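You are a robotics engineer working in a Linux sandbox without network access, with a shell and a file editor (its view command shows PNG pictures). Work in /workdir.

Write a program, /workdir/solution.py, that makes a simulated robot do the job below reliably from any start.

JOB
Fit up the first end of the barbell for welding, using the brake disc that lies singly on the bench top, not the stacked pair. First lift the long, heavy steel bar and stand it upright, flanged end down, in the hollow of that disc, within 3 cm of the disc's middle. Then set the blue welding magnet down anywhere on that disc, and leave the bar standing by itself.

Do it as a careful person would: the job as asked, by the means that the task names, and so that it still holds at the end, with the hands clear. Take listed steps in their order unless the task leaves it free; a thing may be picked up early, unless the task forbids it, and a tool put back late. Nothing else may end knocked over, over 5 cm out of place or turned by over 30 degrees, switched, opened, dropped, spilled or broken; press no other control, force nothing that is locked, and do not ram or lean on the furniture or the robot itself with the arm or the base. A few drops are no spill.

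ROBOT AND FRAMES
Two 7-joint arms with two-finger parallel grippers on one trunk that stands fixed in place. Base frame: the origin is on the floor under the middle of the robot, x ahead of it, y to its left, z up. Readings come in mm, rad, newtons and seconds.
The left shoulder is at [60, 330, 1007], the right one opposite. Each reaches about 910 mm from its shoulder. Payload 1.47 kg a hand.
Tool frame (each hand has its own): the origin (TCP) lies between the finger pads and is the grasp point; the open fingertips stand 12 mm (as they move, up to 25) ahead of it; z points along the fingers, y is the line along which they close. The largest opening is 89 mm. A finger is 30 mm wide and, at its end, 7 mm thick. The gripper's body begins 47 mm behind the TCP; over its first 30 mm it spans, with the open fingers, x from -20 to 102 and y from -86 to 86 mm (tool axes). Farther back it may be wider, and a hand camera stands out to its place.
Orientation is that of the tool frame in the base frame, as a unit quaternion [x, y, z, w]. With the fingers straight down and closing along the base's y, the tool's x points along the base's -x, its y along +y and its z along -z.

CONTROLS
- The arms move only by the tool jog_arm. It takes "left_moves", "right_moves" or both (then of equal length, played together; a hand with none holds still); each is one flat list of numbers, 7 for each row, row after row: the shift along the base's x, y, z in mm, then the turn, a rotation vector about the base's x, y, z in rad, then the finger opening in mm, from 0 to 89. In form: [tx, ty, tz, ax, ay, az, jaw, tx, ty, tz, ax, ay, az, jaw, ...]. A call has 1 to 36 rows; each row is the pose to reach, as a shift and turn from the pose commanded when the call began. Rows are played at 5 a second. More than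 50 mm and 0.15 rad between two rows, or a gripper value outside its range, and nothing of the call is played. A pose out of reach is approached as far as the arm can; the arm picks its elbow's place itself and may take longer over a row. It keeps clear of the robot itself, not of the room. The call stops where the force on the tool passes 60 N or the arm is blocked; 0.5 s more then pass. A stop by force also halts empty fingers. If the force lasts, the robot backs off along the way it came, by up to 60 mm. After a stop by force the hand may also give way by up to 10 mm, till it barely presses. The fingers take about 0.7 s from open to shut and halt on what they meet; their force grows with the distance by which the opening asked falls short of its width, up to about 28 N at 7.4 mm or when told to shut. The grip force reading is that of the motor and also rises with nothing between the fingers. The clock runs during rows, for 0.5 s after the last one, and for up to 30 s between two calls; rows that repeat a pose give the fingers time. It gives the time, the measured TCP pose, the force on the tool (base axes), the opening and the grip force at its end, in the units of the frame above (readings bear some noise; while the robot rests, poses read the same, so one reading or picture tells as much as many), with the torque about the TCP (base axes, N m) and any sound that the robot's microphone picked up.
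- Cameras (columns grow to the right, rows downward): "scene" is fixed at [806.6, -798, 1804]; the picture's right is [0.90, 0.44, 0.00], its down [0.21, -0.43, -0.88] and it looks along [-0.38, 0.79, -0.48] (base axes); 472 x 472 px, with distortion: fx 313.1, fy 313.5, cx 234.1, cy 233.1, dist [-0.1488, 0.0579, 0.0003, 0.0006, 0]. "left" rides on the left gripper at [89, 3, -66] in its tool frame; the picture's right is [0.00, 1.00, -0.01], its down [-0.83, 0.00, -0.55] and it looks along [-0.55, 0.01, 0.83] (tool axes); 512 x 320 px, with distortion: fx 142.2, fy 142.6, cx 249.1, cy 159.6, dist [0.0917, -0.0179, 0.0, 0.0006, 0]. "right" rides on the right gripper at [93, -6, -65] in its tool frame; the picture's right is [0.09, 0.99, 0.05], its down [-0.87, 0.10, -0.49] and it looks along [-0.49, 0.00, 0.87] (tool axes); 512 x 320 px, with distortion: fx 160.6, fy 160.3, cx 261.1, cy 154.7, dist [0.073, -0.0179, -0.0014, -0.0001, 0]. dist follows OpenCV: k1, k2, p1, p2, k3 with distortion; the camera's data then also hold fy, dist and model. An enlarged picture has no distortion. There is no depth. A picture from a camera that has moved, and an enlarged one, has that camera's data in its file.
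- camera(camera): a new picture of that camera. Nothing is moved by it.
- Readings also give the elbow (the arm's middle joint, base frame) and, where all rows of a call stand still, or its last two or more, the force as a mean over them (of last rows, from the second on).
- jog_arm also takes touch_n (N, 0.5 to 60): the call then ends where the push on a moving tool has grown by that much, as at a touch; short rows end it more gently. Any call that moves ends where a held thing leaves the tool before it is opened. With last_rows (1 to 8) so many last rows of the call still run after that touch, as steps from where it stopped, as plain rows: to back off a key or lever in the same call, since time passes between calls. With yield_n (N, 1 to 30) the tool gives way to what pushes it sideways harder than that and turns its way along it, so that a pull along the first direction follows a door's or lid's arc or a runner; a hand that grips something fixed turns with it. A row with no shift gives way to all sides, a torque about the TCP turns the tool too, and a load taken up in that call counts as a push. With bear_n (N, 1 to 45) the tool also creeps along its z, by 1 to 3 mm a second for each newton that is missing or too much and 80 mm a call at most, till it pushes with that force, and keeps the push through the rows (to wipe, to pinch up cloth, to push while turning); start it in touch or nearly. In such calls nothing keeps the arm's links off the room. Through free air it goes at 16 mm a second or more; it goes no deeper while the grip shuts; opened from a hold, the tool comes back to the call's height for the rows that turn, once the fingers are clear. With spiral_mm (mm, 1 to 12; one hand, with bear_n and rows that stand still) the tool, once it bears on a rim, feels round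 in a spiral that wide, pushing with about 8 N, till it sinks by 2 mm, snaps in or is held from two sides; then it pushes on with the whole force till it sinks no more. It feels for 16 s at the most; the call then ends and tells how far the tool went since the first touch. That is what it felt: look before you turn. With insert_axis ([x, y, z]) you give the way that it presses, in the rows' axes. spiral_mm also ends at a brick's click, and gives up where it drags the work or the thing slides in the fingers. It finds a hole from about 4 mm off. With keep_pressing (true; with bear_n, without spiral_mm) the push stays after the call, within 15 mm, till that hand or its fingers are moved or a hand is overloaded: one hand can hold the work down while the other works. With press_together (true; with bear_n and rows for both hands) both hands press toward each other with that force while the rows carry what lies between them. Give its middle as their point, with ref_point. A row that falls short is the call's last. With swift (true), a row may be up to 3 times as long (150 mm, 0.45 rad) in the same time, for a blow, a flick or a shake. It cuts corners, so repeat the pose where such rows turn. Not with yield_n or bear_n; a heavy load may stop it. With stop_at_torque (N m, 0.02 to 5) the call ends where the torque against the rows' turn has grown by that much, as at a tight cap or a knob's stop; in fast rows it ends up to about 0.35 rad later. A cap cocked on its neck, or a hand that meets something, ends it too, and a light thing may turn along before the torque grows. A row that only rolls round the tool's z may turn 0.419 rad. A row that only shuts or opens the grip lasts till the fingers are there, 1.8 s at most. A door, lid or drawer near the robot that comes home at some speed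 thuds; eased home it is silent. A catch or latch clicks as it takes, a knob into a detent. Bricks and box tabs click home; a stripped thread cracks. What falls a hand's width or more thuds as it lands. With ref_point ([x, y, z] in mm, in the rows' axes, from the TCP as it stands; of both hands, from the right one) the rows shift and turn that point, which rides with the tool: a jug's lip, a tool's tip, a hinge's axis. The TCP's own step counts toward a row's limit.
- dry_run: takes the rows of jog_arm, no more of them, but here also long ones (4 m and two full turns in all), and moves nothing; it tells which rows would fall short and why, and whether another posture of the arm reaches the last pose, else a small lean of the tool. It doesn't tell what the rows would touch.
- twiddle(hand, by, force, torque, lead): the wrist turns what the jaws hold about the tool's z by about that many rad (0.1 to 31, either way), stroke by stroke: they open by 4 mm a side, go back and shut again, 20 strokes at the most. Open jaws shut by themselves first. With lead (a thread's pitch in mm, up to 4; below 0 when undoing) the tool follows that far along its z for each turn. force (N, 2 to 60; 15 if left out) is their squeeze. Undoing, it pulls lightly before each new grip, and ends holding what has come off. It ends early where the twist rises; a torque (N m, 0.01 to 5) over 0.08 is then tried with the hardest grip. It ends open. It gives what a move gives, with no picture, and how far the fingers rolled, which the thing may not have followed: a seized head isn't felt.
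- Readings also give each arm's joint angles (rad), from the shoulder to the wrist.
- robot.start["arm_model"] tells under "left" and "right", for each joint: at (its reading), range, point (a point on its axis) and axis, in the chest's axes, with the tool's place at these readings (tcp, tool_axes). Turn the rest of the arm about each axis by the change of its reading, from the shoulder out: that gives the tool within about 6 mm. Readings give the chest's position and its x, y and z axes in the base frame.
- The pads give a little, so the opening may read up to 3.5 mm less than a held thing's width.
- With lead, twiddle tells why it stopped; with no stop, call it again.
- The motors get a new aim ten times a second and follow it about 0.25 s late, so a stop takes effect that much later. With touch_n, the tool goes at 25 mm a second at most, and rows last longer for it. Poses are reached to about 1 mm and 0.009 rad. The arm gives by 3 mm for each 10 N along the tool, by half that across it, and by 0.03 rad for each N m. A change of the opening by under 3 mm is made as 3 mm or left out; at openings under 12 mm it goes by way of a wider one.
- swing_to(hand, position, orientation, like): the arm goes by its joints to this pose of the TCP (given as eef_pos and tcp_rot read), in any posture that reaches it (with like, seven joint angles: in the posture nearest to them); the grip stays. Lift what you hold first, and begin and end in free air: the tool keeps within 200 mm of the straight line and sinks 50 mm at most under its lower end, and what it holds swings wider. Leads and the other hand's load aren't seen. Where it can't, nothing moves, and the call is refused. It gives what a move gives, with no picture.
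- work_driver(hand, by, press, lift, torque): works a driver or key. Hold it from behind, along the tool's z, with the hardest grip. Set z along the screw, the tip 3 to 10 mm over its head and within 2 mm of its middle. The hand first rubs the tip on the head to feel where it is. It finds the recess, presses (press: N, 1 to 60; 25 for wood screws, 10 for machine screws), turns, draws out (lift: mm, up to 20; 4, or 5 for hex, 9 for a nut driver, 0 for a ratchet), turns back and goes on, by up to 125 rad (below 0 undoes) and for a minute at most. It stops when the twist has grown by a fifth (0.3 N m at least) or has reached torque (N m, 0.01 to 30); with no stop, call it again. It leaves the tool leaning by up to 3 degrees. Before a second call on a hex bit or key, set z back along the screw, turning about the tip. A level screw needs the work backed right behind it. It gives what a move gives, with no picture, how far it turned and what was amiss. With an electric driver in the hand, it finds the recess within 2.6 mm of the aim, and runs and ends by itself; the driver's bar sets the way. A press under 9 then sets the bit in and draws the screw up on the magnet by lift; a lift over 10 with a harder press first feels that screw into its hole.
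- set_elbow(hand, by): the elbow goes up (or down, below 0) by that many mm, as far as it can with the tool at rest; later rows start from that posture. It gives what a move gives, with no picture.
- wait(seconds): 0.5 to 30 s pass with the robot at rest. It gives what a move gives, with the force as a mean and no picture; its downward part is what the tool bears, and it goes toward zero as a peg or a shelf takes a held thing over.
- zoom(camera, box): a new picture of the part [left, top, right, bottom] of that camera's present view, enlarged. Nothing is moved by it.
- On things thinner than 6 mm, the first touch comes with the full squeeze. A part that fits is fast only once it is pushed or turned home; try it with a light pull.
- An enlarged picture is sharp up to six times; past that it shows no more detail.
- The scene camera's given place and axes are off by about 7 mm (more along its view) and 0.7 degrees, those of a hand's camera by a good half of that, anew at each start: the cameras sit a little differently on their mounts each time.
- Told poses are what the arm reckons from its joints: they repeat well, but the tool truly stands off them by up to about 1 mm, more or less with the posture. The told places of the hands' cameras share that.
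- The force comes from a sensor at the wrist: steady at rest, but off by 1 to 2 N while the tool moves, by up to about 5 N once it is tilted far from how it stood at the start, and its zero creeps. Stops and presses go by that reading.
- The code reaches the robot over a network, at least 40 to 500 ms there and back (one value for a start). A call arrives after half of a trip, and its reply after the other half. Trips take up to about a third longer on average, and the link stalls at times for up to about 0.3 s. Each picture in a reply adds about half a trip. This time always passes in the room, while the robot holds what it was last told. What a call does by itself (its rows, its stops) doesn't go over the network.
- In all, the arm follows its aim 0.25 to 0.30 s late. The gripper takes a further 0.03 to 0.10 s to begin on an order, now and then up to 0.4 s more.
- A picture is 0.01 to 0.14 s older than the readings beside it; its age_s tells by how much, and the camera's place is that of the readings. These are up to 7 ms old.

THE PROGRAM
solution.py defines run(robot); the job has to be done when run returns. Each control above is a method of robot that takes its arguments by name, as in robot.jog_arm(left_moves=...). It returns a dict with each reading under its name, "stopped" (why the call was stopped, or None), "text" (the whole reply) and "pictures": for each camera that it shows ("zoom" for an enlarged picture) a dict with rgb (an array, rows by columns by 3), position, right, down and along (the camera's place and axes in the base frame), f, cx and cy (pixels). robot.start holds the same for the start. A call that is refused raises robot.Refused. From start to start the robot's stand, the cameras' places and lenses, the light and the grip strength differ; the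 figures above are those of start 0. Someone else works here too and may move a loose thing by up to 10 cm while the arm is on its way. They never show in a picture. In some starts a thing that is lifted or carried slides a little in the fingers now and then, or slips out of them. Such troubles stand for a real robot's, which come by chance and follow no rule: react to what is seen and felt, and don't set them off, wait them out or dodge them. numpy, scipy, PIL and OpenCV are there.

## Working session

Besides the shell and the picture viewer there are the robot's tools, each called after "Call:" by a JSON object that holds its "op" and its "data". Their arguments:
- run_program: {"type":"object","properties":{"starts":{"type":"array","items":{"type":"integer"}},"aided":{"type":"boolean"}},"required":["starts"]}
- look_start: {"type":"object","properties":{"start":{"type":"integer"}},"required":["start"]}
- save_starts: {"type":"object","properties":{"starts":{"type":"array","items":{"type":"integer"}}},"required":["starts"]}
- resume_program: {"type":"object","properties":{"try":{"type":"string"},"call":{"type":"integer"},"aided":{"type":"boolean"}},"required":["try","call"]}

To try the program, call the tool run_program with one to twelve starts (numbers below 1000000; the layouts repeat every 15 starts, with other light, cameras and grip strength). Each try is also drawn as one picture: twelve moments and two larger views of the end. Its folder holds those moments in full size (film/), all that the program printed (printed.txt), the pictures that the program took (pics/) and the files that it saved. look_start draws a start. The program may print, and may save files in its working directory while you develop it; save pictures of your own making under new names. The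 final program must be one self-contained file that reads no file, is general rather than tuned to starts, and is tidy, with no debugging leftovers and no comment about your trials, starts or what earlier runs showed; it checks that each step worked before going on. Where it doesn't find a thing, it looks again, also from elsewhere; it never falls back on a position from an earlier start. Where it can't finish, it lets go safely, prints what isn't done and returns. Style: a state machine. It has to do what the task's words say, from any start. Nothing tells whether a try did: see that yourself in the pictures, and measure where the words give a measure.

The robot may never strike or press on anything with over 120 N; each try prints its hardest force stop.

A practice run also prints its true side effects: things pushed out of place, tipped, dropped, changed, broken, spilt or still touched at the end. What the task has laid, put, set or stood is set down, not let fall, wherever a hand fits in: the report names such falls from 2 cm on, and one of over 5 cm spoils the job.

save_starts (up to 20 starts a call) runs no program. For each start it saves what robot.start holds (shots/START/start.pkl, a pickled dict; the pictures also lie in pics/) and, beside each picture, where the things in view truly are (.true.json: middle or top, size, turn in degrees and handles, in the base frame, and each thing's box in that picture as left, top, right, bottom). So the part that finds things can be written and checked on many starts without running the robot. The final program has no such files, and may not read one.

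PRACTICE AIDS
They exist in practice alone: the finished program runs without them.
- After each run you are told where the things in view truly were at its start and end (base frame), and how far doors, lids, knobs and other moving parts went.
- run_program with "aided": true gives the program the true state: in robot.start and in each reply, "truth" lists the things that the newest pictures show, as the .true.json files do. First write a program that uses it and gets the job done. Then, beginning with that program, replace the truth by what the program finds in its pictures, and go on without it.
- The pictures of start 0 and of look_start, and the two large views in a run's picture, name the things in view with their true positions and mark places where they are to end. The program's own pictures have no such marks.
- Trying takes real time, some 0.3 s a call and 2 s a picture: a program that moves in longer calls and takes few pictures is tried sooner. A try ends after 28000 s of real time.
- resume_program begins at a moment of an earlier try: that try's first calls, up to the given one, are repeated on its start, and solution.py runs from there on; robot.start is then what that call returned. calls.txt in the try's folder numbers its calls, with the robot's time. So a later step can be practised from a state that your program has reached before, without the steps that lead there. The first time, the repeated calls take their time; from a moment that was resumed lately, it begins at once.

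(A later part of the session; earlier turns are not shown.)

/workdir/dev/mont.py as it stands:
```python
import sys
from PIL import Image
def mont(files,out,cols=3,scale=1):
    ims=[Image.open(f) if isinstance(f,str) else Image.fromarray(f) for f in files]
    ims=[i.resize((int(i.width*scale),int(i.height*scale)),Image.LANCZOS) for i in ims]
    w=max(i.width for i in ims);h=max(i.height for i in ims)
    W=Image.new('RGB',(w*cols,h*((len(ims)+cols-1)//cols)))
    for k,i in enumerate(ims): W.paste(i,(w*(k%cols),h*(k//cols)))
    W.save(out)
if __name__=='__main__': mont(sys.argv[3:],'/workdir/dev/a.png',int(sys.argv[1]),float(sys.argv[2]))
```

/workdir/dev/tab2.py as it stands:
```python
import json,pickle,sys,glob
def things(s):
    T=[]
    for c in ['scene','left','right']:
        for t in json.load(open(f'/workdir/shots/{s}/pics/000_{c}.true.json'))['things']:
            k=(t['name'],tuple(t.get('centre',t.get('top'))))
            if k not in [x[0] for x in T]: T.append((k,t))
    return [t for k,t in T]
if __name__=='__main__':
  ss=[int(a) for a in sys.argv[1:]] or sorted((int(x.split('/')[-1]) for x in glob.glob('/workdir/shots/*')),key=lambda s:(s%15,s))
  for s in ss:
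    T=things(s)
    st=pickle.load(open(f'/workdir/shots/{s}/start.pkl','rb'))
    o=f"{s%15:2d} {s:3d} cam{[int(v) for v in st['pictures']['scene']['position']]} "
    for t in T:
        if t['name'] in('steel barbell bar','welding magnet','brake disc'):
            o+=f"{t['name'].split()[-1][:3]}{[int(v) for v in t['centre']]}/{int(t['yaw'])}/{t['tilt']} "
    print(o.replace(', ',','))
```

```bash
cd /workdir && cat dev/src/50_body.py dev/src/10_geometry.py; cat dev/devlog.py
```

```text
# ------------------------------------------------------------------ the robot

class Trouble(Exception):
    """A step of the job cannot be done."""


def other(hand):
    return HANDS[hand == "left"]


class Body:
    """The robot's controls and its latest readings."""

    def __init__(self, robot, world):
        self.robot, self.world, self.readings = robot, world, robot.start
        chest = np.array(robot.start["chest position"])
        self.arms = {hand: Arm(robot.start["arm_model"][hand], chest) for hand in HANDS}
        self.jaws = dict.fromkeys(HANDS, OPEN)
        self.tares = {}

    def read(self, hand, name):
        return np.array(self.readings[f"{hand}_{name}"], float)

    def position(self, hand):
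        return self.read(hand, "eef_pos")

    def axes(self, hand):
        return Rotation.from_quat(self.read(hand, "tcp_rot")).as_matrix()

    def joints(self, hand):
        return self.read(hand, "joint angles")

    def width(self, hand):
        return float(self.read(hand, "width"))

    def rest(self, seconds=0.5):
        self.readings = self.robot.wait(seconds=seconds)

    def tare(self, hands):
        self.rest()
        self.tares.update({hand: (self.read(hand, "ft_force"), self.read(hand, "torque")) for hand in hands})

    def force(self, hand):
        return self.read(hand, "ft_force") - self.tares[hand][0]

    def torque(self, hand):
        return self.read(hand, "torque") - self.tares[hand][1]

    def load(self, *hands):
        """Weight that the hands have taken up since they were tared."""
        return -sum(self.force(hand)[2] for hand in hands)

    def view(self, camera, picture):
        return make_view(camera, picture, self.world.mounts, self.arms, self.readings)

    def look(self, *cameras):
        return [self.view(camera, self.robot.camera(camera=camera)["pictures"][camera]) for camera in cameras]

    def toward(self, hand, position, axes=None):
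        """The move (shift and turn, six numbers) that takes the hand to a pose."""
        twist = np.zeros(3) if axes is None else turn_between(self.axes(hand), axes)
        return np.append(position - self.position(hand), twist)

    def _rows(self, rows):
        return {f"{hand}_moves": [float(value) for row in own for value in (*row, self.jaws[hand])]
                for hand, own in rows.items()}

    def reaches(self, moves):
        rows = self._rows({hand: [move] for hand, move in moves.items()})
        return "every row is in reach" in self.robot.dry_run(**rows)["text"]

    def jog(self, moves, step=25, pause=0, **options):
        """Make each hand's move in rows of step mm; true if it neither stopped nor fell short."""
        count = int(max(max(np.linalg.norm(move[:3]) / step, np.linalg.norm(move[3:]) / min(0.12, step / 200))
                        for move in moves.values())) + 1
        for done in range(0, count, 30):
            shares = np.arange(1, min(30, count - done) + 1) / count
            shares = np.append(shares, [shares[-1]] * pause)
            rows = {hand: np.outer(shares, move) for hand, move in moves.items()}
            self.readings = self.robot.jog_arm(**self._rows(rows), **options)
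            if self.readings["stopped"] or "out of reach" in self.readings["text"]:
                return False
        return True

    def shift(self, hands, shift, **options):
        return self.jog({hand: np.append(shift, np.zeros(3)) for hand in hands}, **options)

    def grip(self, hands, opening, pause=0):
        self.jaws.update(dict.fromkeys(hands, opening))
        self.shift(hands, np.zeros(3), pause=pause)

    def room(self, hand, joints):
        """Least gap between the arm in that posture and the bar or the other arm."""
        balls, others = self.arms[hand].balls(joints), self.arms[other(hand)].balls(self.joints(other(hand)))
        gaps = (np.linalg.norm(balls[:, None, :3] - others[:, :3], axis=-1) - others[:, 3]).min(axis=1)
        bar = self.world.bar
        if bar:
            gaps = np.minimum(gaps, span(balls[:, :3] - bar.axis_at(balls[:, 2])) - bar.radius)
        return (gaps - balls[:, 3]).min()

    def drawn_in(self, hand, outward, pitch=0.45):
        """Posture with the hand high up and close to its shoulder."""
        arm = self.arms[hand]
        return arm.posture(arm.around(outward, 200 + 60 * np.cos(pitch), arm.shoulder[2] + 450 - 70 * pitch), pitch)

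    def route(self, hand, goal):
        """Postures by way of which the arm gets to goal with room to spare; None if there are none."""
        arm, start = self.arms[hand], self.joints(hand)
        needed = min(40, self.room(hand, start) - 5, self.room(hand, goal) - 5)
        here, there = arm.outward(self.position(hand)), arm.outward(arm.forward(goal)[0])
        for detour in ([], [(there, 0.45)], [(here, 0.45)], [(here, 0.45), (there, 0.45)],
                       [(here, DOWNWARD), (there, DOWNWARD)]):
            stops = [start, *(self.drawn_in(hand, *stop) for stop in detour), goal]
            legs = list(zip(stops, stops[1:]))
            if all(self.room(hand, joints) > needed for leg in legs for joints in arm.path(*leg, 0.1)):
                return [joints for leg in legs for joints in arm.path(*leg, 0.55)]
        return None

    def swing(self, hand, *goals):
        """Take the arm to the first of these postures that it can get to."""
        for goal in goals:
            route = goal is not None and self.room(hand, goal) > 25 and self.route(hand, goal)
            if route and all(self._hop(hand, joints) for joints in route):
                return
        raise Trouble(f"the {hand} arm finds no free way")

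    def _hop(self, hand, joints):
        position, axes, _, _ = self.arms[hand].forward(joints)
        try:
            self.readings = self.robot.swing_to(hand=hand, position=position.tolist(), like=joints.tolist(),
                                                orientation=Rotation.from_matrix(axes).as_quat().tolist())
        except self.robot.Refused:
            return False
        return not self.readings["stopped"] and np.linalg.norm(self.position(hand) - position) < 15

    def park(self, hand):
        self.swing(hand, *(self.drawn_in(hand, outward) for outward in (0.0, 0.5, -0.5)))

    def watch(self, hand, target):
        """Bring a hand's camera to where it has a near, free view of target."""
        arm, z = self.arms[hand], max(self.world.bench + 300, self.arms[hand].shoulder[2] + 130)
        distance, postures = span(target - arm.shoulder), []
        for radius in np.linspace(np.clip(distance - 200, 280, 720), 280, 6):
            dip = np.arctan2(z + 100 - target[2], distance - radius + 20)
            postures.append(arm.posture(arm.around(arm.outward(target), radius, z), max(dip - 0.62, -0.8)))
        self.swing(hand, *postures)
import collections
import enum
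import itertools

import cv2
import numpy as np
from scipy import ndimage, optimize, signal
from scipy.spatial.transform import Rotation

HANDS = ("left", "right")
UP = np.array([0.0, 0.0, 1.0])
DOWNWARD = np.pi / 2        # pitch of a tool whose fingers point straight down
OPEN = 89.0                 # widest finger opening


# ------------------------------------------------------------------ geometry

def heading(angle):
    """Level unit vector(s) at that angle from the base's x axis."""
    return np.stack([np.cos(angle), np.sin(angle), np.zeros_like(angle)], axis=-1)


def bearing(vector):
    return np.arctan2(vector[1], vector[0])


def span(vector):
    """Length of the level part of the vector(s)."""
    return np.hypot(vector[..., 0], vector[..., 1])


def at_height(point, z):
    return np.array([point[0], point[1], z], float)


def wrap(angle):
    return (angle + np.pi) % (2 * np.pi) - np.pi


def turn(vector):
    return Rotation.from_rotvec(vector).as_matrix()


def turn_between(start, end):
    return Rotation.from_matrix(end @ start.T).as_rotvec()


def tool_axes(yaw, pitch):
    """Tool axes with the fingers toward yaw, dipped by pitch, and the camera on top."""
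    z = heading(yaw) * np.cos(pitch) - UP * np.sin(pitch)
    x = heading(yaw) * np.sin(pitch) + UP * np.cos(pitch)
    return np.column_stack([x, np.cross(z, x), z])


def level_grid(centre, half, step):
    """Square of points around centre at its height, indexed [x, y]."""
    ticks = np.arange(-round(half / step), round(half / step) + 1) * step
    x, y = np.meshgrid(ticks, ticks, indexing="ij")
    return centre + np.stack([x, y, np.zeros_like(x)], axis=-1)


class Arm:
    """Kinematics and rough shape of one arm."""

    # Balls (x, y, z, radius) in the tool frame that cover the hand and the wrist.
    HAND = np.array([[0, 45, -5, 22], [0, -45, -5, 22], [0, 55, -55, 35], [0, -55, -55, 35],
                     [85, 0, -72, 32], [0, 0, -105, 55], [0, 0, -170, 48], [0, 0, -245, 52]], float)
    FOLDED = 230        # least distance from the shoulder to the wrist

    def __init__(self, model, chest):
        self.zero = np.array(model["at"])
        self.limits = np.array(model["range"])
        self.points = np.array(model["point"]) + chest
        self.axes = np.array(model["axis"])
        self.axes /= np.linalg.norm(self.axes, axis=1, keepdims=True)
        self.tcp = np.array(model["tcp"]) + chest
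        self.tool = Rotation.from_matrix(np.array(model["tool_axes"]).T).as_matrix()
        self.shoulder = self.points[0]
        tcp, axes, points, _ = self.forward(np.zeros(7))
        self.wrist = (points[4] - tcp) @ axes
        self.stretch = np.linalg.norm(points[3] - points[0]) + np.linalg.norm(points[4] - points[3]) - 20

    def forward(self, joints):
        """TCP, tool axes, joint points and joint axes in that posture."""
        rot, shift, points, axes = np.eye(3), np.zeros(3), [], []
        turns = turn(self.axes * (joints - self.zero)[:, None])
        for point, axis, own in zip(self.points, self.axes, turns):
            points.append(rot @ point + shift)
            axes.append(rot @ axis)
            rot = rot @ own
            shift = points[-1] - rot @ point
        return rot @ self.tcp + shift, rot @ self.tool, np.array(points), np.array(axes)

    def solve(self, position, axes, seed):
        """Posture near seed for that pose (any orientation if axes is None); None if there is none."""
        joints = np.clip(seed, self.limits[:, 0] + 0.2, self.limits[:, 1] - 0.2)
        for _ in range(60):
            tcp, tool, points, joint_axes = self.forward(joints)
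            error, jacobian = (position - tcp) / 300, np.cross(joint_axes, tcp - points).T / 300
            if axes is not None:
                error, jacobian = np.append(error, turn_between(tool, axes)), np.vstack([jacobian, joint_axes.T])
            if np.linalg.norm(error) < 1e-3:
                return joints
            change = jacobian.T @ np.linalg.solve(jacobian @ jacobian.T + 0.003 * np.eye(len(error)), error)
            joints = joints + change * min(1, 0.3 / np.abs(change).max())
            joints = np.clip(joints, self.limits[:, 0] + 0.2, self.limits[:, 1] - 0.2)
        return None

    def outward(self, position):
        return bearing(position - self.shoulder)

    def posture(self, position, pitch, yaw=None):
        """Elbow-up posture for that TCP position; the tool faces away from the shoulder unless yaw is given."""
        outward = self.outward(position)
        yaw = outward if yaw is None else yaw
        sense = np.sign(self.axes[0, 2])
        seed = [sense * outward, 0, 0, 1.5, 0, pitch, sense * wrap(outward - yaw)]
        return self.solve(position, tool_axes(yaw, pitch), seed)

    def around(self, outward, radius, z):
        return at_height(self.shoulder + radius * heading(outward), z)

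    def heights(self, distance, pitch):
        """Least and greatest height of the outward-facing tool at that distance from the shoulder."""
        forward, _, up = tool_axes(0.0, pitch) @ self.wrist
        rise = np.square([self.FOLDED, self.stretch]) - (distance + forward) ** 2
        return np.where(rise > 0, self.shoulder[2] - up + np.sqrt(np.abs(rise)), 0)

    def path(self, start, goal, step):
        """Postures from start to goal, about step rad apart, that keep the TCP on a straight line."""
        count = int(np.abs((goal - start) * [1, 1, 1, 1, 1, 1, 0.5]).max() / step) + 2
        line = np.linspace(self.forward(start)[0], self.forward(goal)[0], count)
        seeds = np.linspace(start, goal, count)
        postures = [self.solve(position, None, seed) for position, seed in zip(line, seeds)]
        return [seed if posture is None else posture for posture, seed in zip(postures, seeds)][1:]

    def balls(self, joints):
        """Balls (x, y, z, radius) that cover the hand, then the rest of the arm."""
        tcp, axes, points, joint_axes = self.forward(joints)
        bend = points[4] - joint_axes[4] * ((points[4] - points[3]) @ joint_axes[4])
        links = np.vstack([np.linspace(points[4], bend, 7), np.linspace(points[3], points[0], 6),
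                           np.linspace(points[0], points[0] - 240 * UP, 4)])
        return np.vstack([np.column_stack([tcp + self.HAND[:, :3] @ axes.T, self.HAND[:, 3]]),
                          np.column_stack([links, np.full(len(links), 62.0)])])


# ---- development logging (not part of the final program)
import pickle as _pk, time as _tm
np.set_printoptions(precision=1,suppress=True,linewidth=200)
class _Spy:
    def __init__(s,r):
        s.r=r; s.start=r.start; s.Refused=r.Refused; s.f=open('log.txt','w'); s.T={}; s.was={}; s.n=0; s.k=0; s.last=r.start; s.state='start'; s.note(r.start); s.job=None
        _pk.dump(r.start,open('start.pkl','wb'))
    def log(s,*a): print(*a,file=s.f,flush=True)
    def note(s,o):
        for t in o.get('truth',[]):
            if t['name']=='brake disc' and 'rusty disc hub' in s.T and np.hypot(*(np.array(t['centre'])-s.T['rusty disc hub']['top'])[:2])>120: s.T['disc2']=t; continue
            s.T[t['name']]=t
        now={}
        for k,n in(('bar','steel barbell bar'),('mag','welding magnet'),('disc','brake disc'),('disc2','disc2')):
            if n in s.T: t=s.T[n]; now[k]=(*t['centre'],t['foot_top_z'][0],t['yaw'] if k!='bar' else 0,t['tilt'])
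        d={k:v for k,v in now.items() if v!=s.was.get(k)}; s.was=now
        return ' '.join(k+'('+' '.join(f'{x:.0f}' for x in v)+')' for k,v in d.items())
    def __getattr__(s,name):
        def call(**k):
            s.k+=1
            try: o=getattr(s.r,name)(**k)
            except s.Refused as e: s.log(s.k,name,'REFUSED',e); raise
            tr=s.note(o); f=lambda v,n=1:' '.join(f'{x:.{n}f}' for x in v)
            if name in('camera','zoom'):
                s.n+=1; c=k['camera']
                _pk.dump(dict(pic=list(o['pictures'].values())[0],cam=c,T=dict(s.T),last={a:b for a,b in s.last.items() if a!='pictures'}),open(f'p{s.n:03d}_{s.state}_{c}.pkl','wb'))
                if tr: s.log(s.k,'pic',tr)
                return o
            extra=' '.join(x for x in o['text'].split('\n') if not x.startswith(('left_','right_','time','chest','left joints','right joints'))).replace('the force on the tool changed by as much as was asked','TOUCH').split('; the commanded pose now')[0][:150]
            if name=='dry_run': s.log(s.k,'dry',extra); return o
            s.last=o; hs=[h for h in HANDS if h+'_moves' in k or k.get('hand')==h] or (s.job.holding or ([s.job.picker] if s.job.picker else list(s.job.holds)))
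            line=f"{s.k} {name[:5]} {o['time']:.0f}s"
            for h in hs:
                t=s.job.body.tares.get(h,(0,0))
                line+=f" |{h[0]} {f(o[h+'_eef_pos'],0)}"
                if name=='swing_to': line+=' q '+f(o[h+'_joint angles'])
                else: line+=f" F {f(np.array(o[h+'_ft_force'])-t[0])} T {f(np.array(o[h+'_torque'])-t[1],2)} w{o[h+'_width']}"
            s.log(line,tr,extra); return o
        return call
def run(robot):
    spy=_Spy(robot); job=Job(spy); spy.job=job; w=job.world; seq=[]
    def wrapstate(n):
        m=getattr(job,n)
        def g():
            spy.state=n; seq.append(n); spy.log('==',n,'pic',spy.n); r=m()
            if n=='plan_holds': spy.log(job.holds,'len',w.bar_length,'bench',w.bench)
            return r
        setattr(job,n,g)
    for st in State:
        if st.value: wrapstate(st.value)
    def wrapw(n):
        m=getattr(w,n)
        def g(*a,**k):
            t=_tm.time(); r=m(*a,**k); names=[a[0]] if n=='track' else ['bar'] if n=='gauge_bar' else ['magnet'] if n=='find_magnet' else ['bar','disc','magnet']
            V=a[1] if n=='track' else a[0]; o=''
            for x in names:
                th=getattr(w,x)
                if th: o+=f" {x}[{''.join(q.view.camera[0] for q in th.sightings if q.view in V)}/{len(th.sightings)}] "+' '.join(f'{v:.1f}' for v in th.state*([1,1,1,57.3,1] if x=='magnet' else [1,1,1,1,57.3,57.3]))
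            spy.log('   ',n,f'p{spy.n}',round(float(r),1) if isinstance(r,float) else r,o,f'c{w.cost:.0f} {_tm.time()-t:.0f}s'); return r
        setattr(w,n,g)
    for n in('track','gauge_bar','find_all','find_magnet'): wrapw(n)
    try: job.run()
    finally: print(' '.join(''.join(p[:2] for p in n.split('_')) for n in seq))
```

```bash
cd /workdir && cat dev/src/20_view.py dev/src/30_things.py
```

```text
# ------------------------------------------------------------------ pictures

class View:
    """One picture, with its camera model and a mask of what the robot itself hides."""

    def __init__(self, camera, picture, mounts):
        self.camera, self.mounts = camera, mounts
        self.told_origin = np.array(picture["position"], float)
        self.told_axes = np.column_stack([picture["right"], picture["down"], picture["along"]])
        self.focal = np.array([picture["f"], picture.get("fy", picture["f"])])
        self.centre = np.array([picture["cx"], picture["cy"]])
        dist = picture.get("dist")
        self.dist = np.zeros(5) if dist is None else np.array(dist, float)
        rgb = cv2.GaussianBlur(np.asarray(picture["rgb"], np.float32), (0, 0), 0.6)
        self.grey = rgb.mean(axis=2)
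        self.shade = np.log(self.grey + 12)
        red, green, blue = np.moveaxis((rgb + 4) / np.median((rgb + 4) / (self.grey[..., None] + 4), axis=(0, 1)), 2, 0)
        self.blue = blue - np.maximum(red, 0.5 * (red + green))
        self.blueness = self.blue / (blue + 20)
        self.clear = np.full(self.grey.shape, np.inf)      # how far each pixel sees before it meets the robot

        radii = np.linspace(0, 2.6, 261)
        bent = radii * self._bulge(radii ** 2)
        self.widest = radii[np.argmax(bent)]
        self.unbend = bent[radii <= self.widest], radii[radii <= self.widest]

    def _bulge(self, r2):
        return 1 + r2 * (self.dist[0] + r2 * (self.dist[1] + r2 * self.dist[4]))

    def pose(self):
        """Origin and axes of the camera, with the estimated error of its mount taken out."""
        error = self.mounts[self.camera]
        return self.told_origin + self.told_axes @ error[:3], self.told_axes @ turn(error[3:])

    @property
    def origin(self):
        return self.pose()[0]

    def local(self, points):
        origin, axes = self.pose()
        return (points - origin) @ axes

    def pixel_size(self, point):
        """Millimetres that one pixel covers at that point."""
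        return max(self.local(point)[2], 0.5 * np.linalg.norm(point - self.origin)) / self.focal[0]

    def project(self, points):
        """Pixels of the points; far off the picture for those that the lens cannot show."""
        local = self.local(points)
        depth = np.maximum(local[..., 2], 1e-3)
        x, y = np.clip(local[..., 0] / depth, -9, 9), np.clip(local[..., 1] / depth, -9, 9)
        r2, (p1, p2) = x * x + y * y, self.dist[2:4]
        bulge = self._bulge(r2)
        bent = np.stack([x * bulge + 2 * p1 * x * y + p2 * (r2 + 2 * x * x),
                         y * bulge + 2 * p2 * x * y + p1 * (r2 + 2 * y * y)], axis=-1)
        return np.where((r2 < self.widest ** 2)[..., None], bent * self.focal + self.centre, -1e4)

    def rays(self, pixels):
        """Unit directions in the base frame through the pixels."""
        bent = (pixels - self.centre) / self.focal
        radius = np.linalg.norm(bent, axis=-1, keepdims=True) + 1e-9
        local = np.concatenate([bent * np.interp(radius, *self.unbend) / radius, np.ones_like(radius)], axis=-1)
        return (local / np.linalg.norm(local, axis=-1, keepdims=True)) @ self.pose()[1].T

    def sample(self, channel, points):
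        """Values of a channel where the points show; NaN where they do not."""
        where = self.project(points).reshape(-1, 2).T[::-1]
        values = ndimage.map_coordinates(channel, where, order=1, cval=np.nan).reshape(points.shape[:-1])
        clear = ndimage.map_coordinates(self.clear, where, order=0).reshape(points.shape[:-1])
        return np.where(np.linalg.norm(points - self.origin, axis=-1) < clear, values, np.nan)

    def shows(self, points):
        return np.isfinite(self.sample(self.grey, points))

    def mask_robot(self, balls, own_hand=None):
        """Hide the robot's balls, and the gripper (tcp, axes, opening) that carries this camera."""
        rows, columns = self.grey.shape
        v, u = np.mgrid[1.5:rows:4, 1.5:columns:4]
        rays = self.rays(np.stack([u, v], axis=-1))
        offsets = balls[:, :3] - self.origin
        along = rays @ offsets.T
        inside = balls[:, 3] ** 2 - (offsets ** 2).sum(axis=1) + along ** 2
        clear = np.where((along > 0) & (inside > 0), along - np.sqrt(np.abs(inside)), np.inf).min(axis=-1)
        if own_hand:
            tcp, axes, opening = own_hand
            eye, local, gap = (self.origin - tcp) @ axes, rays @ axes + 1e-9, opening / 2
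            boxes = [[[-22, -58, -200], [22, 58, -45]], [[-40, -40, -200], [50, 40, -50]]]
            for side in (1, -1):
                boxes += [[[-17, side * (gap - 3), -45], [17, side * (gap + 11), 27 - 0.28 * gap]],
                          [[-20, side * (gap - 6), -110], [20, side * (gap + 44), -32]]]
            for box in np.array(boxes):
                first, second = (box[0] - eye) / local, (box[1] - eye) / local
                enter, leave = np.minimum(first, second).max(axis=-1), np.maximum(first, second).min(axis=-1)
                clear[(leave > enter) & (leave > 0)] = 0
        self.clear = cv2.resize(clear, (columns, rows), interpolation=cv2.INTER_NEAREST)


def make_view(camera, picture, mounts, arms, readings):
    view = View(camera, picture, mounts)
    balls, own_hand = [], None
    for hand, arm in arms.items():
        cover = arm.balls(np.array(readings[hand + "_joint angles"]))
        if hand == camera:
            cover = cover[len(Arm.HAND):]
            own_hand = (np.array(readings[hand + "_eef_pos"]),
                        Rotation.from_quat(readings[hand + "_tcp_rot"]).as_matrix(), readings[hand + "_width"])
        balls.append(cover)
    view.mask_robot(np.vstack(balls), own_hand)
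    return view


# ------------------------------------------------------------------ things

class Thing:
    """A thing at one place: a vector of parameters, a prior on it and the sightings of it.

    A kind of thing can `spot` itself in a view near a guess, which gives the parameters that
    explain that view alone; `marks` are the points that stand for such a sighting, and `misfit`
    tells in mm how far the rays to them pass from the thing with other parameters.
    """

    VIEWS_NEEDED = 1        # to tell where it has been moved to

    def __init__(self, guess, doubt):
        self.state = np.array(guess, float)
        self.prior, self.doubt = self.state.copy(), np.array(doubt, float)
        self.spread = self.doubt.copy()
        self.sightings = []

    @property
    def place(self):
        return self.state[:3].copy()

    def uncertainty(self):
        return np.hypot(*self.spread[:2])

    def renewed(self, guess, doubt=None):
        """The same thing at another place; parameters with a doubt of 0 are carried over."""
        doubt = np.array(doubt or self.MOVED, float)
        return type(self)(np.where(doubt > 0, guess, self.state), np.where(doubt > 0, doubt, self.spread))

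    def sighting(self, view, state, marks):
        blur = np.hypot(self.NOISE[0], self.NOISE[1] * np.array([view.pixel_size(mark) for mark in marks]))
        return Sighting(view, state, view.local(marks), blur)


class Sighting:
    def __init__(self, view, state, local, blur):
        self.view, self.state, self.local, self.blur = view, state, local, blur

    def residuals(self, thing, state):
        origin, axes = self.view.pose()
        return (thing.misfit(state, origin, self.local @ axes.T).T / self.blur).ravel()


def cut_plane(origin, rays, point, normal=UP):
    return origin + rays * (((point - origin) @ normal) / (rays @ normal))[..., None]


class Magnet(Thing):
    """State: middle of the top face (x, y, z), bearing of the tip, width from the back to the tip."""

    OUTLINE = np.array([[-0.5, -0.76], [-0.12, -0.76], [0.5, -0.13], [0.5, 0.13], [-0.12, 0.76], [-0.5, 0.76]])
    AREA, CENTROID, THICKNESS = 1.13, -0.085, 0.205     # in units of the width
    UNKNOWN = [200, 200, 200, 3, 8]
    MOVED = [200, 200, 0, 3, 0]
    NOISE = (1.5, 0.8)

    @property
    def bottom(self):
        return self.state[2] - self.THICKNESS * self.state[4]

    @classmethod
    def corners(cls, state):
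        along, across = heading(state[3]), heading(state[3] + np.pi / 2)
        return state[:3] + state[4] * cls.OUTLINE @ np.array([along, across])

    def misfit(self, state, origin, rays):
        return (cut_plane(origin, rays, state[:3]) - self.corners(state))[:, :2]

    @staticmethod
    def blue_rays(view):
        """Rays to the middles of the blue patches of a view."""
        _, _, stats, middles = cv2.connectedComponentsWithStats((view.blueness > 0.24).astype(np.uint8))
        rays = view.rays(middles[1:][stats[1:, cv2.CC_STAT_AREA] >= 20])
        return rays[rays[:, 2] < -0.15]

    def spot(self, view, reach=140):
        places = cut_plane(view.origin, self.blue_rays(view), self.place)
        fits = [self._fit(view, place) for place in places if span(place - self.place) < reach]
        error, state = min(fits, key=lambda fit: fit[0], default=(1, None))
        return self.sighting(view, state, self.corners(state)) if error < 0.075 else None

    def _fit(self, view, place):
        """Share of the blue patch at that place that the best outline leaves unexplained, and its state."""
        width, step = self.state[4], 2.0
        grid = level_grid(place, 1.25 * width, step).reshape(-1, 3)
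        blue, blueness = view.sample(view.blue, grid), view.sample(view.blueness, grid)
        core = (blueness > 0.24) & (span(grid - place) < 0.5 * width)
        if core.sum() < 150:
            return 1, None
        seen = np.isfinite(blue)
        blue, blueness = blue - np.clip(np.nanmedian(blue), None, 0), blueness - np.nanpercentile(blueness, 45)
        mask = np.minimum(blue / np.percentile(blue[core], 30), 1.3 * blueness / max(np.median(blueness[core]), 0.1) - 0.1)
        grid, mask = grid[seen], np.clip(1.4 * mask[seen] - 0.2, 0, 1)
        softness = 1.5 + 1.5 * view.pixel_size(place)

        def state_of(p):
            return np.array([p[0], p[1], place[2], p[2], p[3]])

        def difference(p):
            corners = self.corners(state_of(p))
            inward = np.cross(UP, np.roll(corners, -1, axis=0) - corners)
            inward /= np.linalg.norm(inward, axis=1, keepdims=True)
            depth = (grid @ inward.T - (corners * inward).sum(axis=1)).min(axis=1)
            return np.clip(0.5 + depth / softness, 0, 1) - mask

        middle = mask @ grid / mask.sum()
        starts = [np.array([*(middle - self.CENTROID * width * heading(yaw))[:2], yaw, width])
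                  for yaw in np.linspace(-np.pi, np.pi, 24, endpoint=False)]
        best = optimize.least_squares(difference, min(starts, key=lambda p: (difference(p) ** 2).sum()),
                                      x_scale=[1, 1, 0.02, 1], max_nfev=25)
        state = state_of(best.x)
        if not 0.75 < state[4] / width < 1.3 or view.shows(self.corners(state)).sum() < 5:
            return 1, None
        return 2 * best.cost * step ** 2 / (self.AREA * state[4] ** 2), state


class Disc(Thing):
    """State: middle of the upper rim (x, y, z), radius, lean of the axis toward x and y."""

    HOLLOW, FLOOR, BORE = 0.575, 0.485, 0.262       # radii, in units of the disc's
    UNKNOWN = [200, 200, 60, 30, 0.002, 0.002]
    MOVED = [200, 200, 0, 0, 0, 0]
    NOISE = (2.0, 1.0)

    @property
    def radius(self):
        return self.state[3]

    @staticmethod
    def frame(state):
        return turn([-state[5], state[4], 0])

    @classmethod
    def circle(cls, state, share=1.0, count=4, depth=0.0):
        ring = heading(np.arange(count) * 2 * np.pi / count) * state[3]
        return state[:3] + (np.multiply.outer(share, ring) - depth * UP) @ cls.frame(state).T

    def misfit(self, state, origin, rays):
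        hits = cut_plane(origin, rays, state[:3], self.frame(state)[:, 2])
        return np.linalg.norm(hits - state[:3], axis=1) - state[3]

    @staticmethod
    def evidence(view, grid, radii):
        """For each radius and grid point, how well edges run round it where a disc has its rims."""
        step = np.linalg.norm(grid[1, 0] - grid[0, 0])
        shade = ndimage.gaussian_filter(view.sample(view.shade, grid), 0.7, truncate=2)
        slope = np.gradient(shade, axis=0) + 1j * np.gradient(shade, axis=1)
        slope = np.nan_to_num(slope) / step
        field = slope ** 2 / (np.abs(slope) ** 2 + 0.008 ** 2)
        maps = []
        for radius in radii:
            offsets = level_grid(np.zeros(3), radius + 10, step)
            distance = span(offsets)
            outer = np.exp(-0.5 * ((distance - radius) / 3) ** 2)
            inner = np.exp(-0.5 * ((distance - 0.63 * radius) / 5) ** 2)
            kernel = (outer / outer.sum() + inner / inner.sum()) / 2
            kernel = kernel * np.exp(-2j * np.arctan2(offsets[..., 1], offsets[..., 0]))
            maps.append(signal.fftconvolve(field, kernel, mode="same").real)
        return np.array(maps)

    def spot(self, view, reach=140):
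        grid = self.place + level_grid(np.zeros(3), reach + 1.2 * self.radius, 2.5) @ self.frame(self.state).T
        slack = 0.02 + min(0.1, 2 * self.spread[3] / self.radius)
        radii = self.radius * np.linspace(1 - slack, 1 + slack, 1 + 2 * round(slack / 0.02))
        score = self.evidence(view, grid, radii) * (span(grid - self.place) < reach)
        size, *cell = np.unravel_index(score.argmax(), score.shape)
        state = np.array([*grid[tuple(cell)], radii[size], *self.state[4:]])
        seen = view.shows(self.circle(state, np.array([0.63, 1.0]), 36)).mean()
        if seen < 0.6 or score.max() < 0.5 * seen:
            return None
        state = self._fit_rim(view, state)
        return self.sighting(view, state, self.circle(state))

    def _fit_rim(self, view, state):
        reach = 4 + view.pixel_size(state[:3])
        offsets = np.linspace(-reach, reach, 25)
        points = self.circle(state, 1 + offsets / state[3], 90)
        edge = np.abs(np.gradient(ndimage.gaussian_filter(view.sample(view.shade, points), (1.5, 1)), axis=0))
        seen = np.isfinite(edge).all(axis=0)
        edge = np.nan_to_num(edge) * np.exp(-0.5 * (offsets / reach) ** 2)[:, None]
        frame = self.frame(state)
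        rim = ((points[edge.argmax(axis=0), np.arange(90)][seen] - state[:3]) @ frame)[:, :2]
        x, y, radius = optimize.least_squares(lambda p: np.linalg.norm(rim - p[:2], axis=1) - p[2],
                                              [0, 0, state[3]], loss="cauchy").x
        return np.array([*(state[:3] + frame @ [x, y, 0]), radius, *state[4:]])

    def hollowness(self, view, depth):
        """How much brighter the floor of the hollow is than its wall; NaN if they don't show."""
        floor = view.sample(view.shade, self.circle(self.state, np.array([0.08, 0.2]), 16, depth))
        wall = view.sample(view.shade, self.circle(self.state, self.HOLLOW, 32))
        return np.median(floor) - np.median(wall)


class Bar(Thing):
    """State: a point of the axis (x, y and a fixed z), radius, lean toward x and y."""

    UNKNOWN = [200, 200, 1e-3, 2, 0.002, 0.002]
    MOVED = [200, 200, 0, 0, 0.002, 0.002]
    LEANING = [200, 200, 1e-3, 0, 0.05, 0.05]
    HELD = [2.5, 2.5, 1e-3, 0, 0.05, 0.05]
    NOISE = (0.9, 0.6)
    VIEWS_NEEDED = 2

    @property
    def radius(self):
        return self.state[3]

    @property
    def lean(self):
        return np.array([*self.state[4:], 0])

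    def axis_at(self, z, state=None):
        state = self.state if state is None else state
        return state[:3] + np.multiply.outer(z - state[2], [*state[4:], 1])

    def misfit(self, state, origin, rays):
        normals = np.cross([*state[4:], 1], rays)
        normals /= np.linalg.norm(normals, axis=1, keepdims=True)
        return normals @ (origin - state[:3]) - np.array([-1, -1, 1, 1]) * state[3]

    @staticmethod
    def darkness(view, points, radius):
        """0 to 1 for each point: is it in a dark upright stripe of that radius? NaN if hidden."""
        side = np.cross(UP, points - view.origin)
        side *= radius / (np.linalg.norm(side, axis=-1, keepdims=True) + 1e-9)
        a, b, c, d = view.sample(view.shade, points + np.multiply.outer([-1.5, -0.55, 0.55, 1.5], side))
        return np.clip(np.minimum(a - b, d - c) / 0.3, 0, 1)

    @classmethod
    def evidence(cls, view, grid, heights, radius, lean=0 * UP):
        """For each grid point, the number of heights that speak for a bar through it, less those against."""
        points = grid[..., None, :] + np.outer(heights - grid[0, 0, 2], UP + lean)
        return np.nansum(cls.darkness(view, points, radius) - 0.4, axis=-1)

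    def likeliest_lean(self, views, pivot, ends):
        """The lean of a bar through pivot that the views speak for most."""
        leans = level_grid(np.zeros(3), 0.18, 0.006).reshape(-1, 3)
        rises = np.linspace(ends[0] + 60, ends[1] - 40, 30) - pivot[2]
        points = pivot + rises[:, None] * (UP + leans)[:, None]
        score = sum(np.nansum(self.darkness(view, points, self.radius) - 0.4, axis=-1) for view in views)
        return leans[(score - 10 * span(leans)).argmax(), :2]

    def _shown(self, view, state, ends, count):
        """Points of the axis between ends that the view shows, evenly spread over the picture."""
        distance = span(self.axis_at(view.origin[2], state) - view.origin)
        elevations = np.linspace(*np.arctan2(np.add(ends, (60, -40)) - view.origin[2], distance), count)
        axis = self.axis_at(view.origin[2] + distance * np.tan(elevations), state)
        return axis[np.isfinite(self.darkness(view, axis, self.radius))]

    def spot(self, view, ends, reach=140):
        heights = self._shown(view, self.state, ends, 50)[:, 2]
        if len(heights) < 8:
            heights = np.linspace(ends[0] + 60, ends[1] - 40, 30)
        grid = level_grid(self.place, reach, 3.0)
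        away = span(grid - self.place)
        score = self.evidence(view, grid, heights, self.radius, self.lean) * (1 - 0.4 * np.minimum(away / 30, 1))
        score -= away / 1000
        state = np.array([*grid[np.unravel_index(score.argmax(), score.shape)], *self.state[3:]])
        axis = self._shown(view, state, ends, 160)
        if score.max() < 1.2 or len(axis) < 25 or self.darkness(view, axis, self.radius).mean() < 0.5:
            return None
        return self._fit_edges(view, state, axis)

    def _fit_edges(self, view, state, axis):
        side = heading(bearing(state[:3] - view.origin) + np.pi / 2)
        offsets = np.linspace(-0.4, 2.4, 113) * self.radius
        ends = axis[[0, -1]]
        share = (axis[:, 2] - ends[0, 2]) / (ends[1, 2] - ends[0, 2])
        blend = np.column_stack([1 - share, share])
        pixel = np.array([view.pixel_size(point) for point in axis])
        edges = []
        for sign in (-1, 1):
            grey = view.sample(view.grey, axis[:, None] + sign * np.outer(offsets, side))
            grey = ndimage.gaussian_filter1d(grey, 1.5, axis=1)
            rise = np.nan_to_num(np.gradient(grey, axis=1) / (np.nanmean(grey, axis=1, keepdims=True) + 12))
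            rise = np.maximum(rise, 0)
            rise /= rise.max(axis=1, keepdims=True) + 0.02
            lines = np.array(list(itertools.product(range(16, 97, 2), repeat=2)))
            columns = np.rint(lines @ blend.T).astype(int)
            line = offsets[columns[rise[np.arange(len(axis)), columns].sum(axis=1).argmax()]]
            rise *= np.abs(offsets - line[:, None]) < (1 + pixel)[:, None]
            found, weight = offsets[rise.argmax(axis=1)], rise.max(axis=1) / (0.5 + pixel)
            edges.append(sign * np.linalg.lstsq(blend * weight[:, None], found * weight, rcond=None)[0])
        if np.abs((edges[1] - edges[0]) / (2 * self.radius) - 1).max() > 0.45:
            return None
        return self.sighting(view, state, np.vstack([ends + np.outer(edge, side) for edge in edges]))
```

```bash
cd /workdir && cat dev/src/40_world.py; cat dev/lib.py dev/pm.py dev/t_plan.py
```

```text
# ------------------------------------------------------------------ the world as seen

class World:
    """Where the things are and how the cameras sit on their mounts, fitted to all sightings together."""

    MOUNT_DOUBT = {"left": [3, 3, 4, 0.006, 0.006, 0.006], "right": [3, 3, 4, 0.006, 0.006, 0.006],
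                   "scene": [6, 6, 9, 0.011, 0.011, 0.011]}
    SURPRISE = 14       # growth of the fit's cost from which a sighting contradicts the earlier ones

    def __init__(self):
        self.mounts = {camera: np.zeros(6) for camera in self.MOUNT_DOUBT}
        self.magnet = self.disc = self.bar = None
        self.former = []            # things at places that they have left; they still calibrate the cameras
        self.gauge = None           # the magnet as first found, which gives the height of the bench
        self.bar_length = 700.0     # at the least
        self.bar_raised = 0.0       # height of its foot above the bench, at the most
        self.cost = 0.0

    @property
    def bench(self):
        return self.gauge.bottom

    @property
    def bar_ends(self):
        return self.bench + self.bar_raised, self.bench + self.bar_length

    def adjust(self, *extra):
        """Fit things and mounts; the growth of the cost since the last fit."""
        things = [thing for thing in (self.magnet, self.disc, self.bar, *self.former, *extra) if thing]
        cuts = np.cumsum([6] * len(self.mounts) + [len(thing.state) for thing in things])[:-1]
        prior = np.concatenate([np.zeros(6 * len(self.mounts))] + [thing.prior for thing in things])
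        doubt = np.concatenate([*self.MOUNT_DOUBT.values()] + [thing.doubt for thing in things])
        now = np.concatenate([*self.mounts.values()] + [thing.state for thing in things])

        def residuals(scaled):
            parts = np.split(prior + scaled * doubt, cuts)
            self.mounts.update(zip(self.MOUNT_DOUBT, parts))
            for thing, state in zip(things, parts[len(self.mounts):]):
                thing.state = state
            return np.concatenate([scaled] + [sighting.residuals(thing, thing.state)
                                              for thing in things for sighting in thing.sightings])

        fit = optimize.least_squares(residuals, (now - prior) / doubt, method="lm", ftol=1e-3)
        residuals(fit.x)
        spread = np.sqrt(np.diag(np.linalg.inv(fit.jac.T @ fit.jac))) * doubt
        for thing, part in zip(things, np.split(spread, cuts)[len(self.mounts):]):
            thing.spread = part
        growth, self.cost = fit.cost - self.cost, fit.cost
        return growth

    def spot(self, thing, view, reach=140):
        if isinstance(thing, Bar):
            return thing.spot(view, self.bar_ends, reach)
        return thing.spot(view, reach)

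    def _accept(self, thing, sightings, *extra):
        """Add the sightings to the thing unless they contradict what is known."""
        thing.sightings += sightings
        if self.adjust(*extra) < self.SURPRISE:
            return True
        del thing.sightings[-len(sightings):]
        self.adjust()
        return False

    def track(self, name, views, reach=140):
        """Look for a known thing in new views; how far it lies from where it was taken to be, or None."""
        thing = getattr(self, name)
        before = thing.place
        sightings = [s for s in (self.spot(thing, view, reach) for view in views) if s]
        sightings.sort(key=lambda sighting: sighting.blur.mean())
        for count in range(len(sightings), 0, -1):
            for group in map(list, itertools.combinations(sightings, count)):
                if self._accept(thing, group):
                    return span(thing.place - before)
                moved = thing.renewed(group[0].state)
                if count >= thing.VIEWS_NEEDED and self._accept(moved, group, moved):
                    self.replace(name, moved)
                    return span(moved.place - before)
        return None

    def replace(self, name, thing):
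        old = getattr(self, name)
        if old and (old is self.gauge or len(old.sightings) > 3):
            self.former.append(old)
        setattr(self, name, thing)
        self.adjust()

    def gauge_bar(self, views, pivot, doubt):
        """Measure anew the axis of the bar, which passes near pivot; true if the views fix its lean."""
        lean = self.bar.likeliest_lean(views, pivot, self.bar_ends)
        bar = self.bar.renewed([*pivot, 0, *lean], doubt)
        if not self._confirm(bar, views, 12) or bar.spread[4:].max() > 0.012:
            return False
        self.replace("bar", bar)
        return True

    def measure_bar(self, views):
        """Follow the standing bar upward as far as the views show it; true if they show where it ends."""
        lengths = np.arange(100, 1600, 10)
        axis = self.bar.axis_at(self.bench + lengths)
        score = np.cumsum(np.nansum([Bar.darkness(view, axis, self.bar.radius) - 0.4 for view in views], axis=0))
        self.bar_length = max(self.bar_length, lengths[score.argmax()])
        return score.max() - score[-1] > 2

    def _confirm(self, thing, views, reach):
        """Gather sightings of a candidate; true if views from different places agree on it."""
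        for _ in range(2):
            thing.sightings = [s for s in (self.spot(thing, view, reach) for view in views) if s]
            while len(thing.sightings) > 1:
                self.adjust(thing)
                costs = [(sighting.residuals(thing, thing.state) ** 2).sum() / 2 for sighting in thing.sightings]
                if max(costs) < self.SURPRISE / 2:
                    break
                thing.sightings.pop(int(np.argmax(costs)))
        self.adjust()
        return len(thing.sightings) > 1 and thing.uncertainty() < 20

    def find_magnet(self, views):
        rays = [(view.origin, ray) for view in views for ray in Magnet.blue_rays(view)]
        places = []
        for (a, u), (b, v) in itertools.combinations(rays, 2):
            if np.linalg.norm(a - b) > 100 and abs(u @ v) < 0.99:
                s, t = np.linalg.lstsq(np.column_stack([u, -v]), b - a, rcond=None)[0]
                place, gap = (a + s * u + b + t * v) / 2, np.linalg.norm(a + s * u - b - t * v)
                if gap < 10 + 0.02 * (s + t) and 600 < place[2] < 1200 and span(place) < 1100:
                    places.append((gap, place))
        tried, found = [], []
        for _, place in sorted(places, key=lambda entry: entry[0]):
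            if all(np.linalg.norm(place - other) > 50 for other in tried):
                tried.append(place)
                magnet = Magnet([*place, 0, 67], Magnet.UNKNOWN)
                first = next((s for s in (magnet.spot(view, 60) for view in views) if s), None)
                if first:
                    magnet = Magnet([*place, first.state[3], 67], Magnet.UNKNOWN)
                    if self._confirm(magnet, views, 60):
                        found.append(magnet)
        if found:
            self.replace("magnet", max(found, key=lambda magnet: len(magnet.sightings)))
            self.gauge = self.gauge or self.magnet
        return bool(found)

    def _peaks(self, grid, maps, views, count):
        """The places that the views' evidence maps favour most, allowing for the cameras' errors."""
        step = grid[1, 0, 0] - grid[0, 0, 0]
        total = sum(ndimage.maximum_filter(values, 1 + 2 * round((24 if view.camera == "scene" else 10) / step))
                    for values, view in zip(maps, views))
        total = ndimage.gaussian_filter(total, 1.0)
        for _ in range(count):
            place = grid[np.unravel_index(total.argmax(), total.shape)]
            total[span(grid - place) < 80] = -np.inf
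            yield place

    def find_disc(self, views):
        """The disc that lies on the bench by itself with its hollow up."""
        grid = level_grid(np.array([500, 100, self.bench + 45]), 1000, 4.0)[110:-100]
        maps = [Disc.evidence(view, grid, np.arange(104, 150, 5)).max(axis=0) for view in views]
        for place in self._peaks(grid, maps, views, 4):
            disc = Disc([*place, 126, 0, 0], Disc.UNKNOWN)
            if self._confirm(disc, views, 45):
                height = disc.place[2] - self.bench
                hollowness = [disc.hollowness(sighting.view, 0.5 * height) for sighting in disc.sightings]
                if 0.2 < height / disc.radius < 0.48 and max(np.nan_to_num(hollowness)) > 0.25:
                    self.disc = disc
                    break
        self.adjust()

    def find_bar(self, views):
        grid = level_grid(np.array([500, 100, self.bench + 450]), 900, 6.0)[80:-70]
        heights = self.bench + np.linspace(50, 780, 18)
        maps = [Bar.evidence(view, grid, heights, 15) for view in views]
        for place in self._peaks(grid, maps, views, 3):
            bar = Bar([*place, 15, 0, 0], Bar.UNKNOWN)
            if self._confirm(bar, views, 40):
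                self.bar = bar
                break
        self.adjust()

    def find_all(self, views):
        """Search the views for what has not been found yet; the names of what is still missing."""
        if not self.magnet:
            self.find_magnet(views)
        if self.gauge and not self.bar:
            self.find_bar(views)
        if self.gauge and not self.disc:
            self.find_disc(views)
        return [name for name in ("bar", "disc", "magnet") if not getattr(self, name)]
import glob,pickle,sys,json,time
sys.path.insert(0,'/workdir/dev')
for _f in sorted(glob.glob('/workdir/dev/src/*.py')): exec(compile(open(_f).read(),_f,'exec'))
from mont import mont
from tab2 import things
np.set_printoptions(precision=1,suppress=True,linewidth=200)
ALL=sorted((int(x.split('/')[-1]) for x in glob.glob('/workdir/shots/*')),key=lambda s:(s%15,s))
def start(s): return pickle.load(open(f'/workdir/shots/{s}/start.pkl','rb'))
def arms_of(st): return {h:Arm(st['arm_model'][h],np.array(st['chest position'])) for h in HANDS}
def zero_mounts(): return {c:np.zeros(6) for c in('left','right','scene')}
def start_views(s,mounts):
    st=start(s); A=arms_of(st)
    return [make_view(c,p,mounts,A,st) for c,p in st['pictures'].items()]
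def run_views(d,mounts):
    s=int(d.rstrip('/').split('start')[-1]); A=arms_of(start(s) if s in ALL else pickle.load(open(d+'/start.pkl','rb'))); out=[]
    for f in sorted(glob.glob(d+'/p[0-9]*.pkl')):
        o=pickle.load(open(f,'rb')); v=make_view(o['cam'],o['pic'],mounts,A,o['last']); v.name=f.split('/')[-1][:-4].split('_',1)[1]; v.T=o.get('T'); v.rgb=o['pic']['rgb']; v.last=o['last']; out.append(v)
    return out
def truth(s):
    T={}
    ts=things(s); hub=[t for t in ts if t['name']=='rusty disc hub'][0]
    for t in ts:
        if t['name']=='brake disc' and np.hypot(*(np.array(t['centre'])-hub['top'])[:2])>50: continue
        T[t['name']]=t
    return conv(T)
def conv(T):
    m=T['welding magnet']; d=T['brake disc']; b=T['steel barbell bar']; W=m['size'][0]*0.754; y=np.radians(m['yaw']+45)
    return dict(magnet=np.r_[at_height(m['centre']+heading(y)*0.31*W,m['foot_top_z'][1]),y,W],disc=np.r_[d['centre'][:2],d['centre'][2]+d['size'][2]/2,d['size'][0]/2],bar=np.r_[b['centre'][:2],b['foot_top_z']])
import sys,glob,pickle
sys.path.insert(0,'/workdir/dev')
from mont import mont
d=sys.argv[1]
fs=[sorted(glob.glob(f'{d}/p{int(n):03d}_*.pkl'))[0] for n in sys.argv[3:]]
mont([pickle.load(open(f,'rb'))['pic']['rgb'] for f in fs],'/workdir/dev/a.png',int(sys.argv[2]))
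import sys; sys.path.insert(0,'/workdir/dev')
from lib import *
np.set_printoptions(precision=2)
class Fake:
    class Refused(Exception): pass
    def __init__(s,st): s.start=st; s.r=dict(st); s.n=0
    def swing_to(s,hand,position,like,orientation):
        s.r[hand+'_eef_pos']=position; s.r[hand+'_tcp_rot']=orientation; s.r[hand+'_joint angles']=like; s.n+=1; s.m=min(s.m,s.b.room(hand,np.array(like))); return s.r
for s in map(int,sys.argv[1:]):
    st=start(s); T=truth(s); r=Fake(st); j=Job(r); w=j.world; b=j.body; r.b=b; r.m=999; b.readings=r.r
    w.magnet=w.gauge=Magnet(T['magnet'],Magnet.UNKNOWN); w.disc=Disc([*T['disc'],0,0],Disc.UNKNOWN); w.bar=Bar([*T['bar'][:2],1300,15,0,0],Bar.UNKNOWN); w.bar_length=T['bar'][3]-T['bar'][2]
    w.measure_bar=lambda v:False; w.track=lambda *a,**k:0; b.look=lambda *c:[]
    def put(h,p,R):
        q=b.arms[h].solve(p,R,b.joints(h)); assert q is not None,(h,p); r.swing_to(h,p,q,Rotation.from_matrix(R).as_quat()); r.m=999
    def rep(t): print('  ',t,r.n,round(r.m),b.joints('left'),b.joints('right')); r.n=0; r.m=999
    t=time.time(); print(s)
    for h,a in b.arms.items(): put(h,a.around(a.outward(b.position(h)),200,1347),b.axes(h))
    for h,sd in zip(HANDS,(-1,1)): b.swing(h,b.drawn_in(h,sd*.25))
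    rep('ready'); j.plan_holds(); print('  ',{h:(round(x.z-w.bench),x.pitch) for h,x in j.holds.items()}); rep('watch')
    for h in list(j.holds)[::-1]: b.swing(h,b.arms[h].posture(j._hold_pose(h,160)[0],j.holds[h].pitch))
    rep('standoff'); w.bar.state[:2]=w.disc.state[:2]
    for h in j.holds: put(h,*j._hold_pose(h,0 if h==j.upper else 160))
    b.watch(other(j.upper),w.bar.axis_at(w.bench+60)); rep('watch'); put(j.upper,*j._hold_pose(j.upper,160)); b.park(j.upper); rep('park')
    b.jog=lambda *a,**k:True
    j.reach_magnet(); rep('mag '+j.picker); yaw=bearing(b.axes(j.picker)[:,0]); c=j._best_seat(j.picker,w.magnet.place,yaw); print('  ',round(yaw,2),np.array(c),j._room_above(j.picker,j._seat(c[1]),c[2]),time.time()-t)
```

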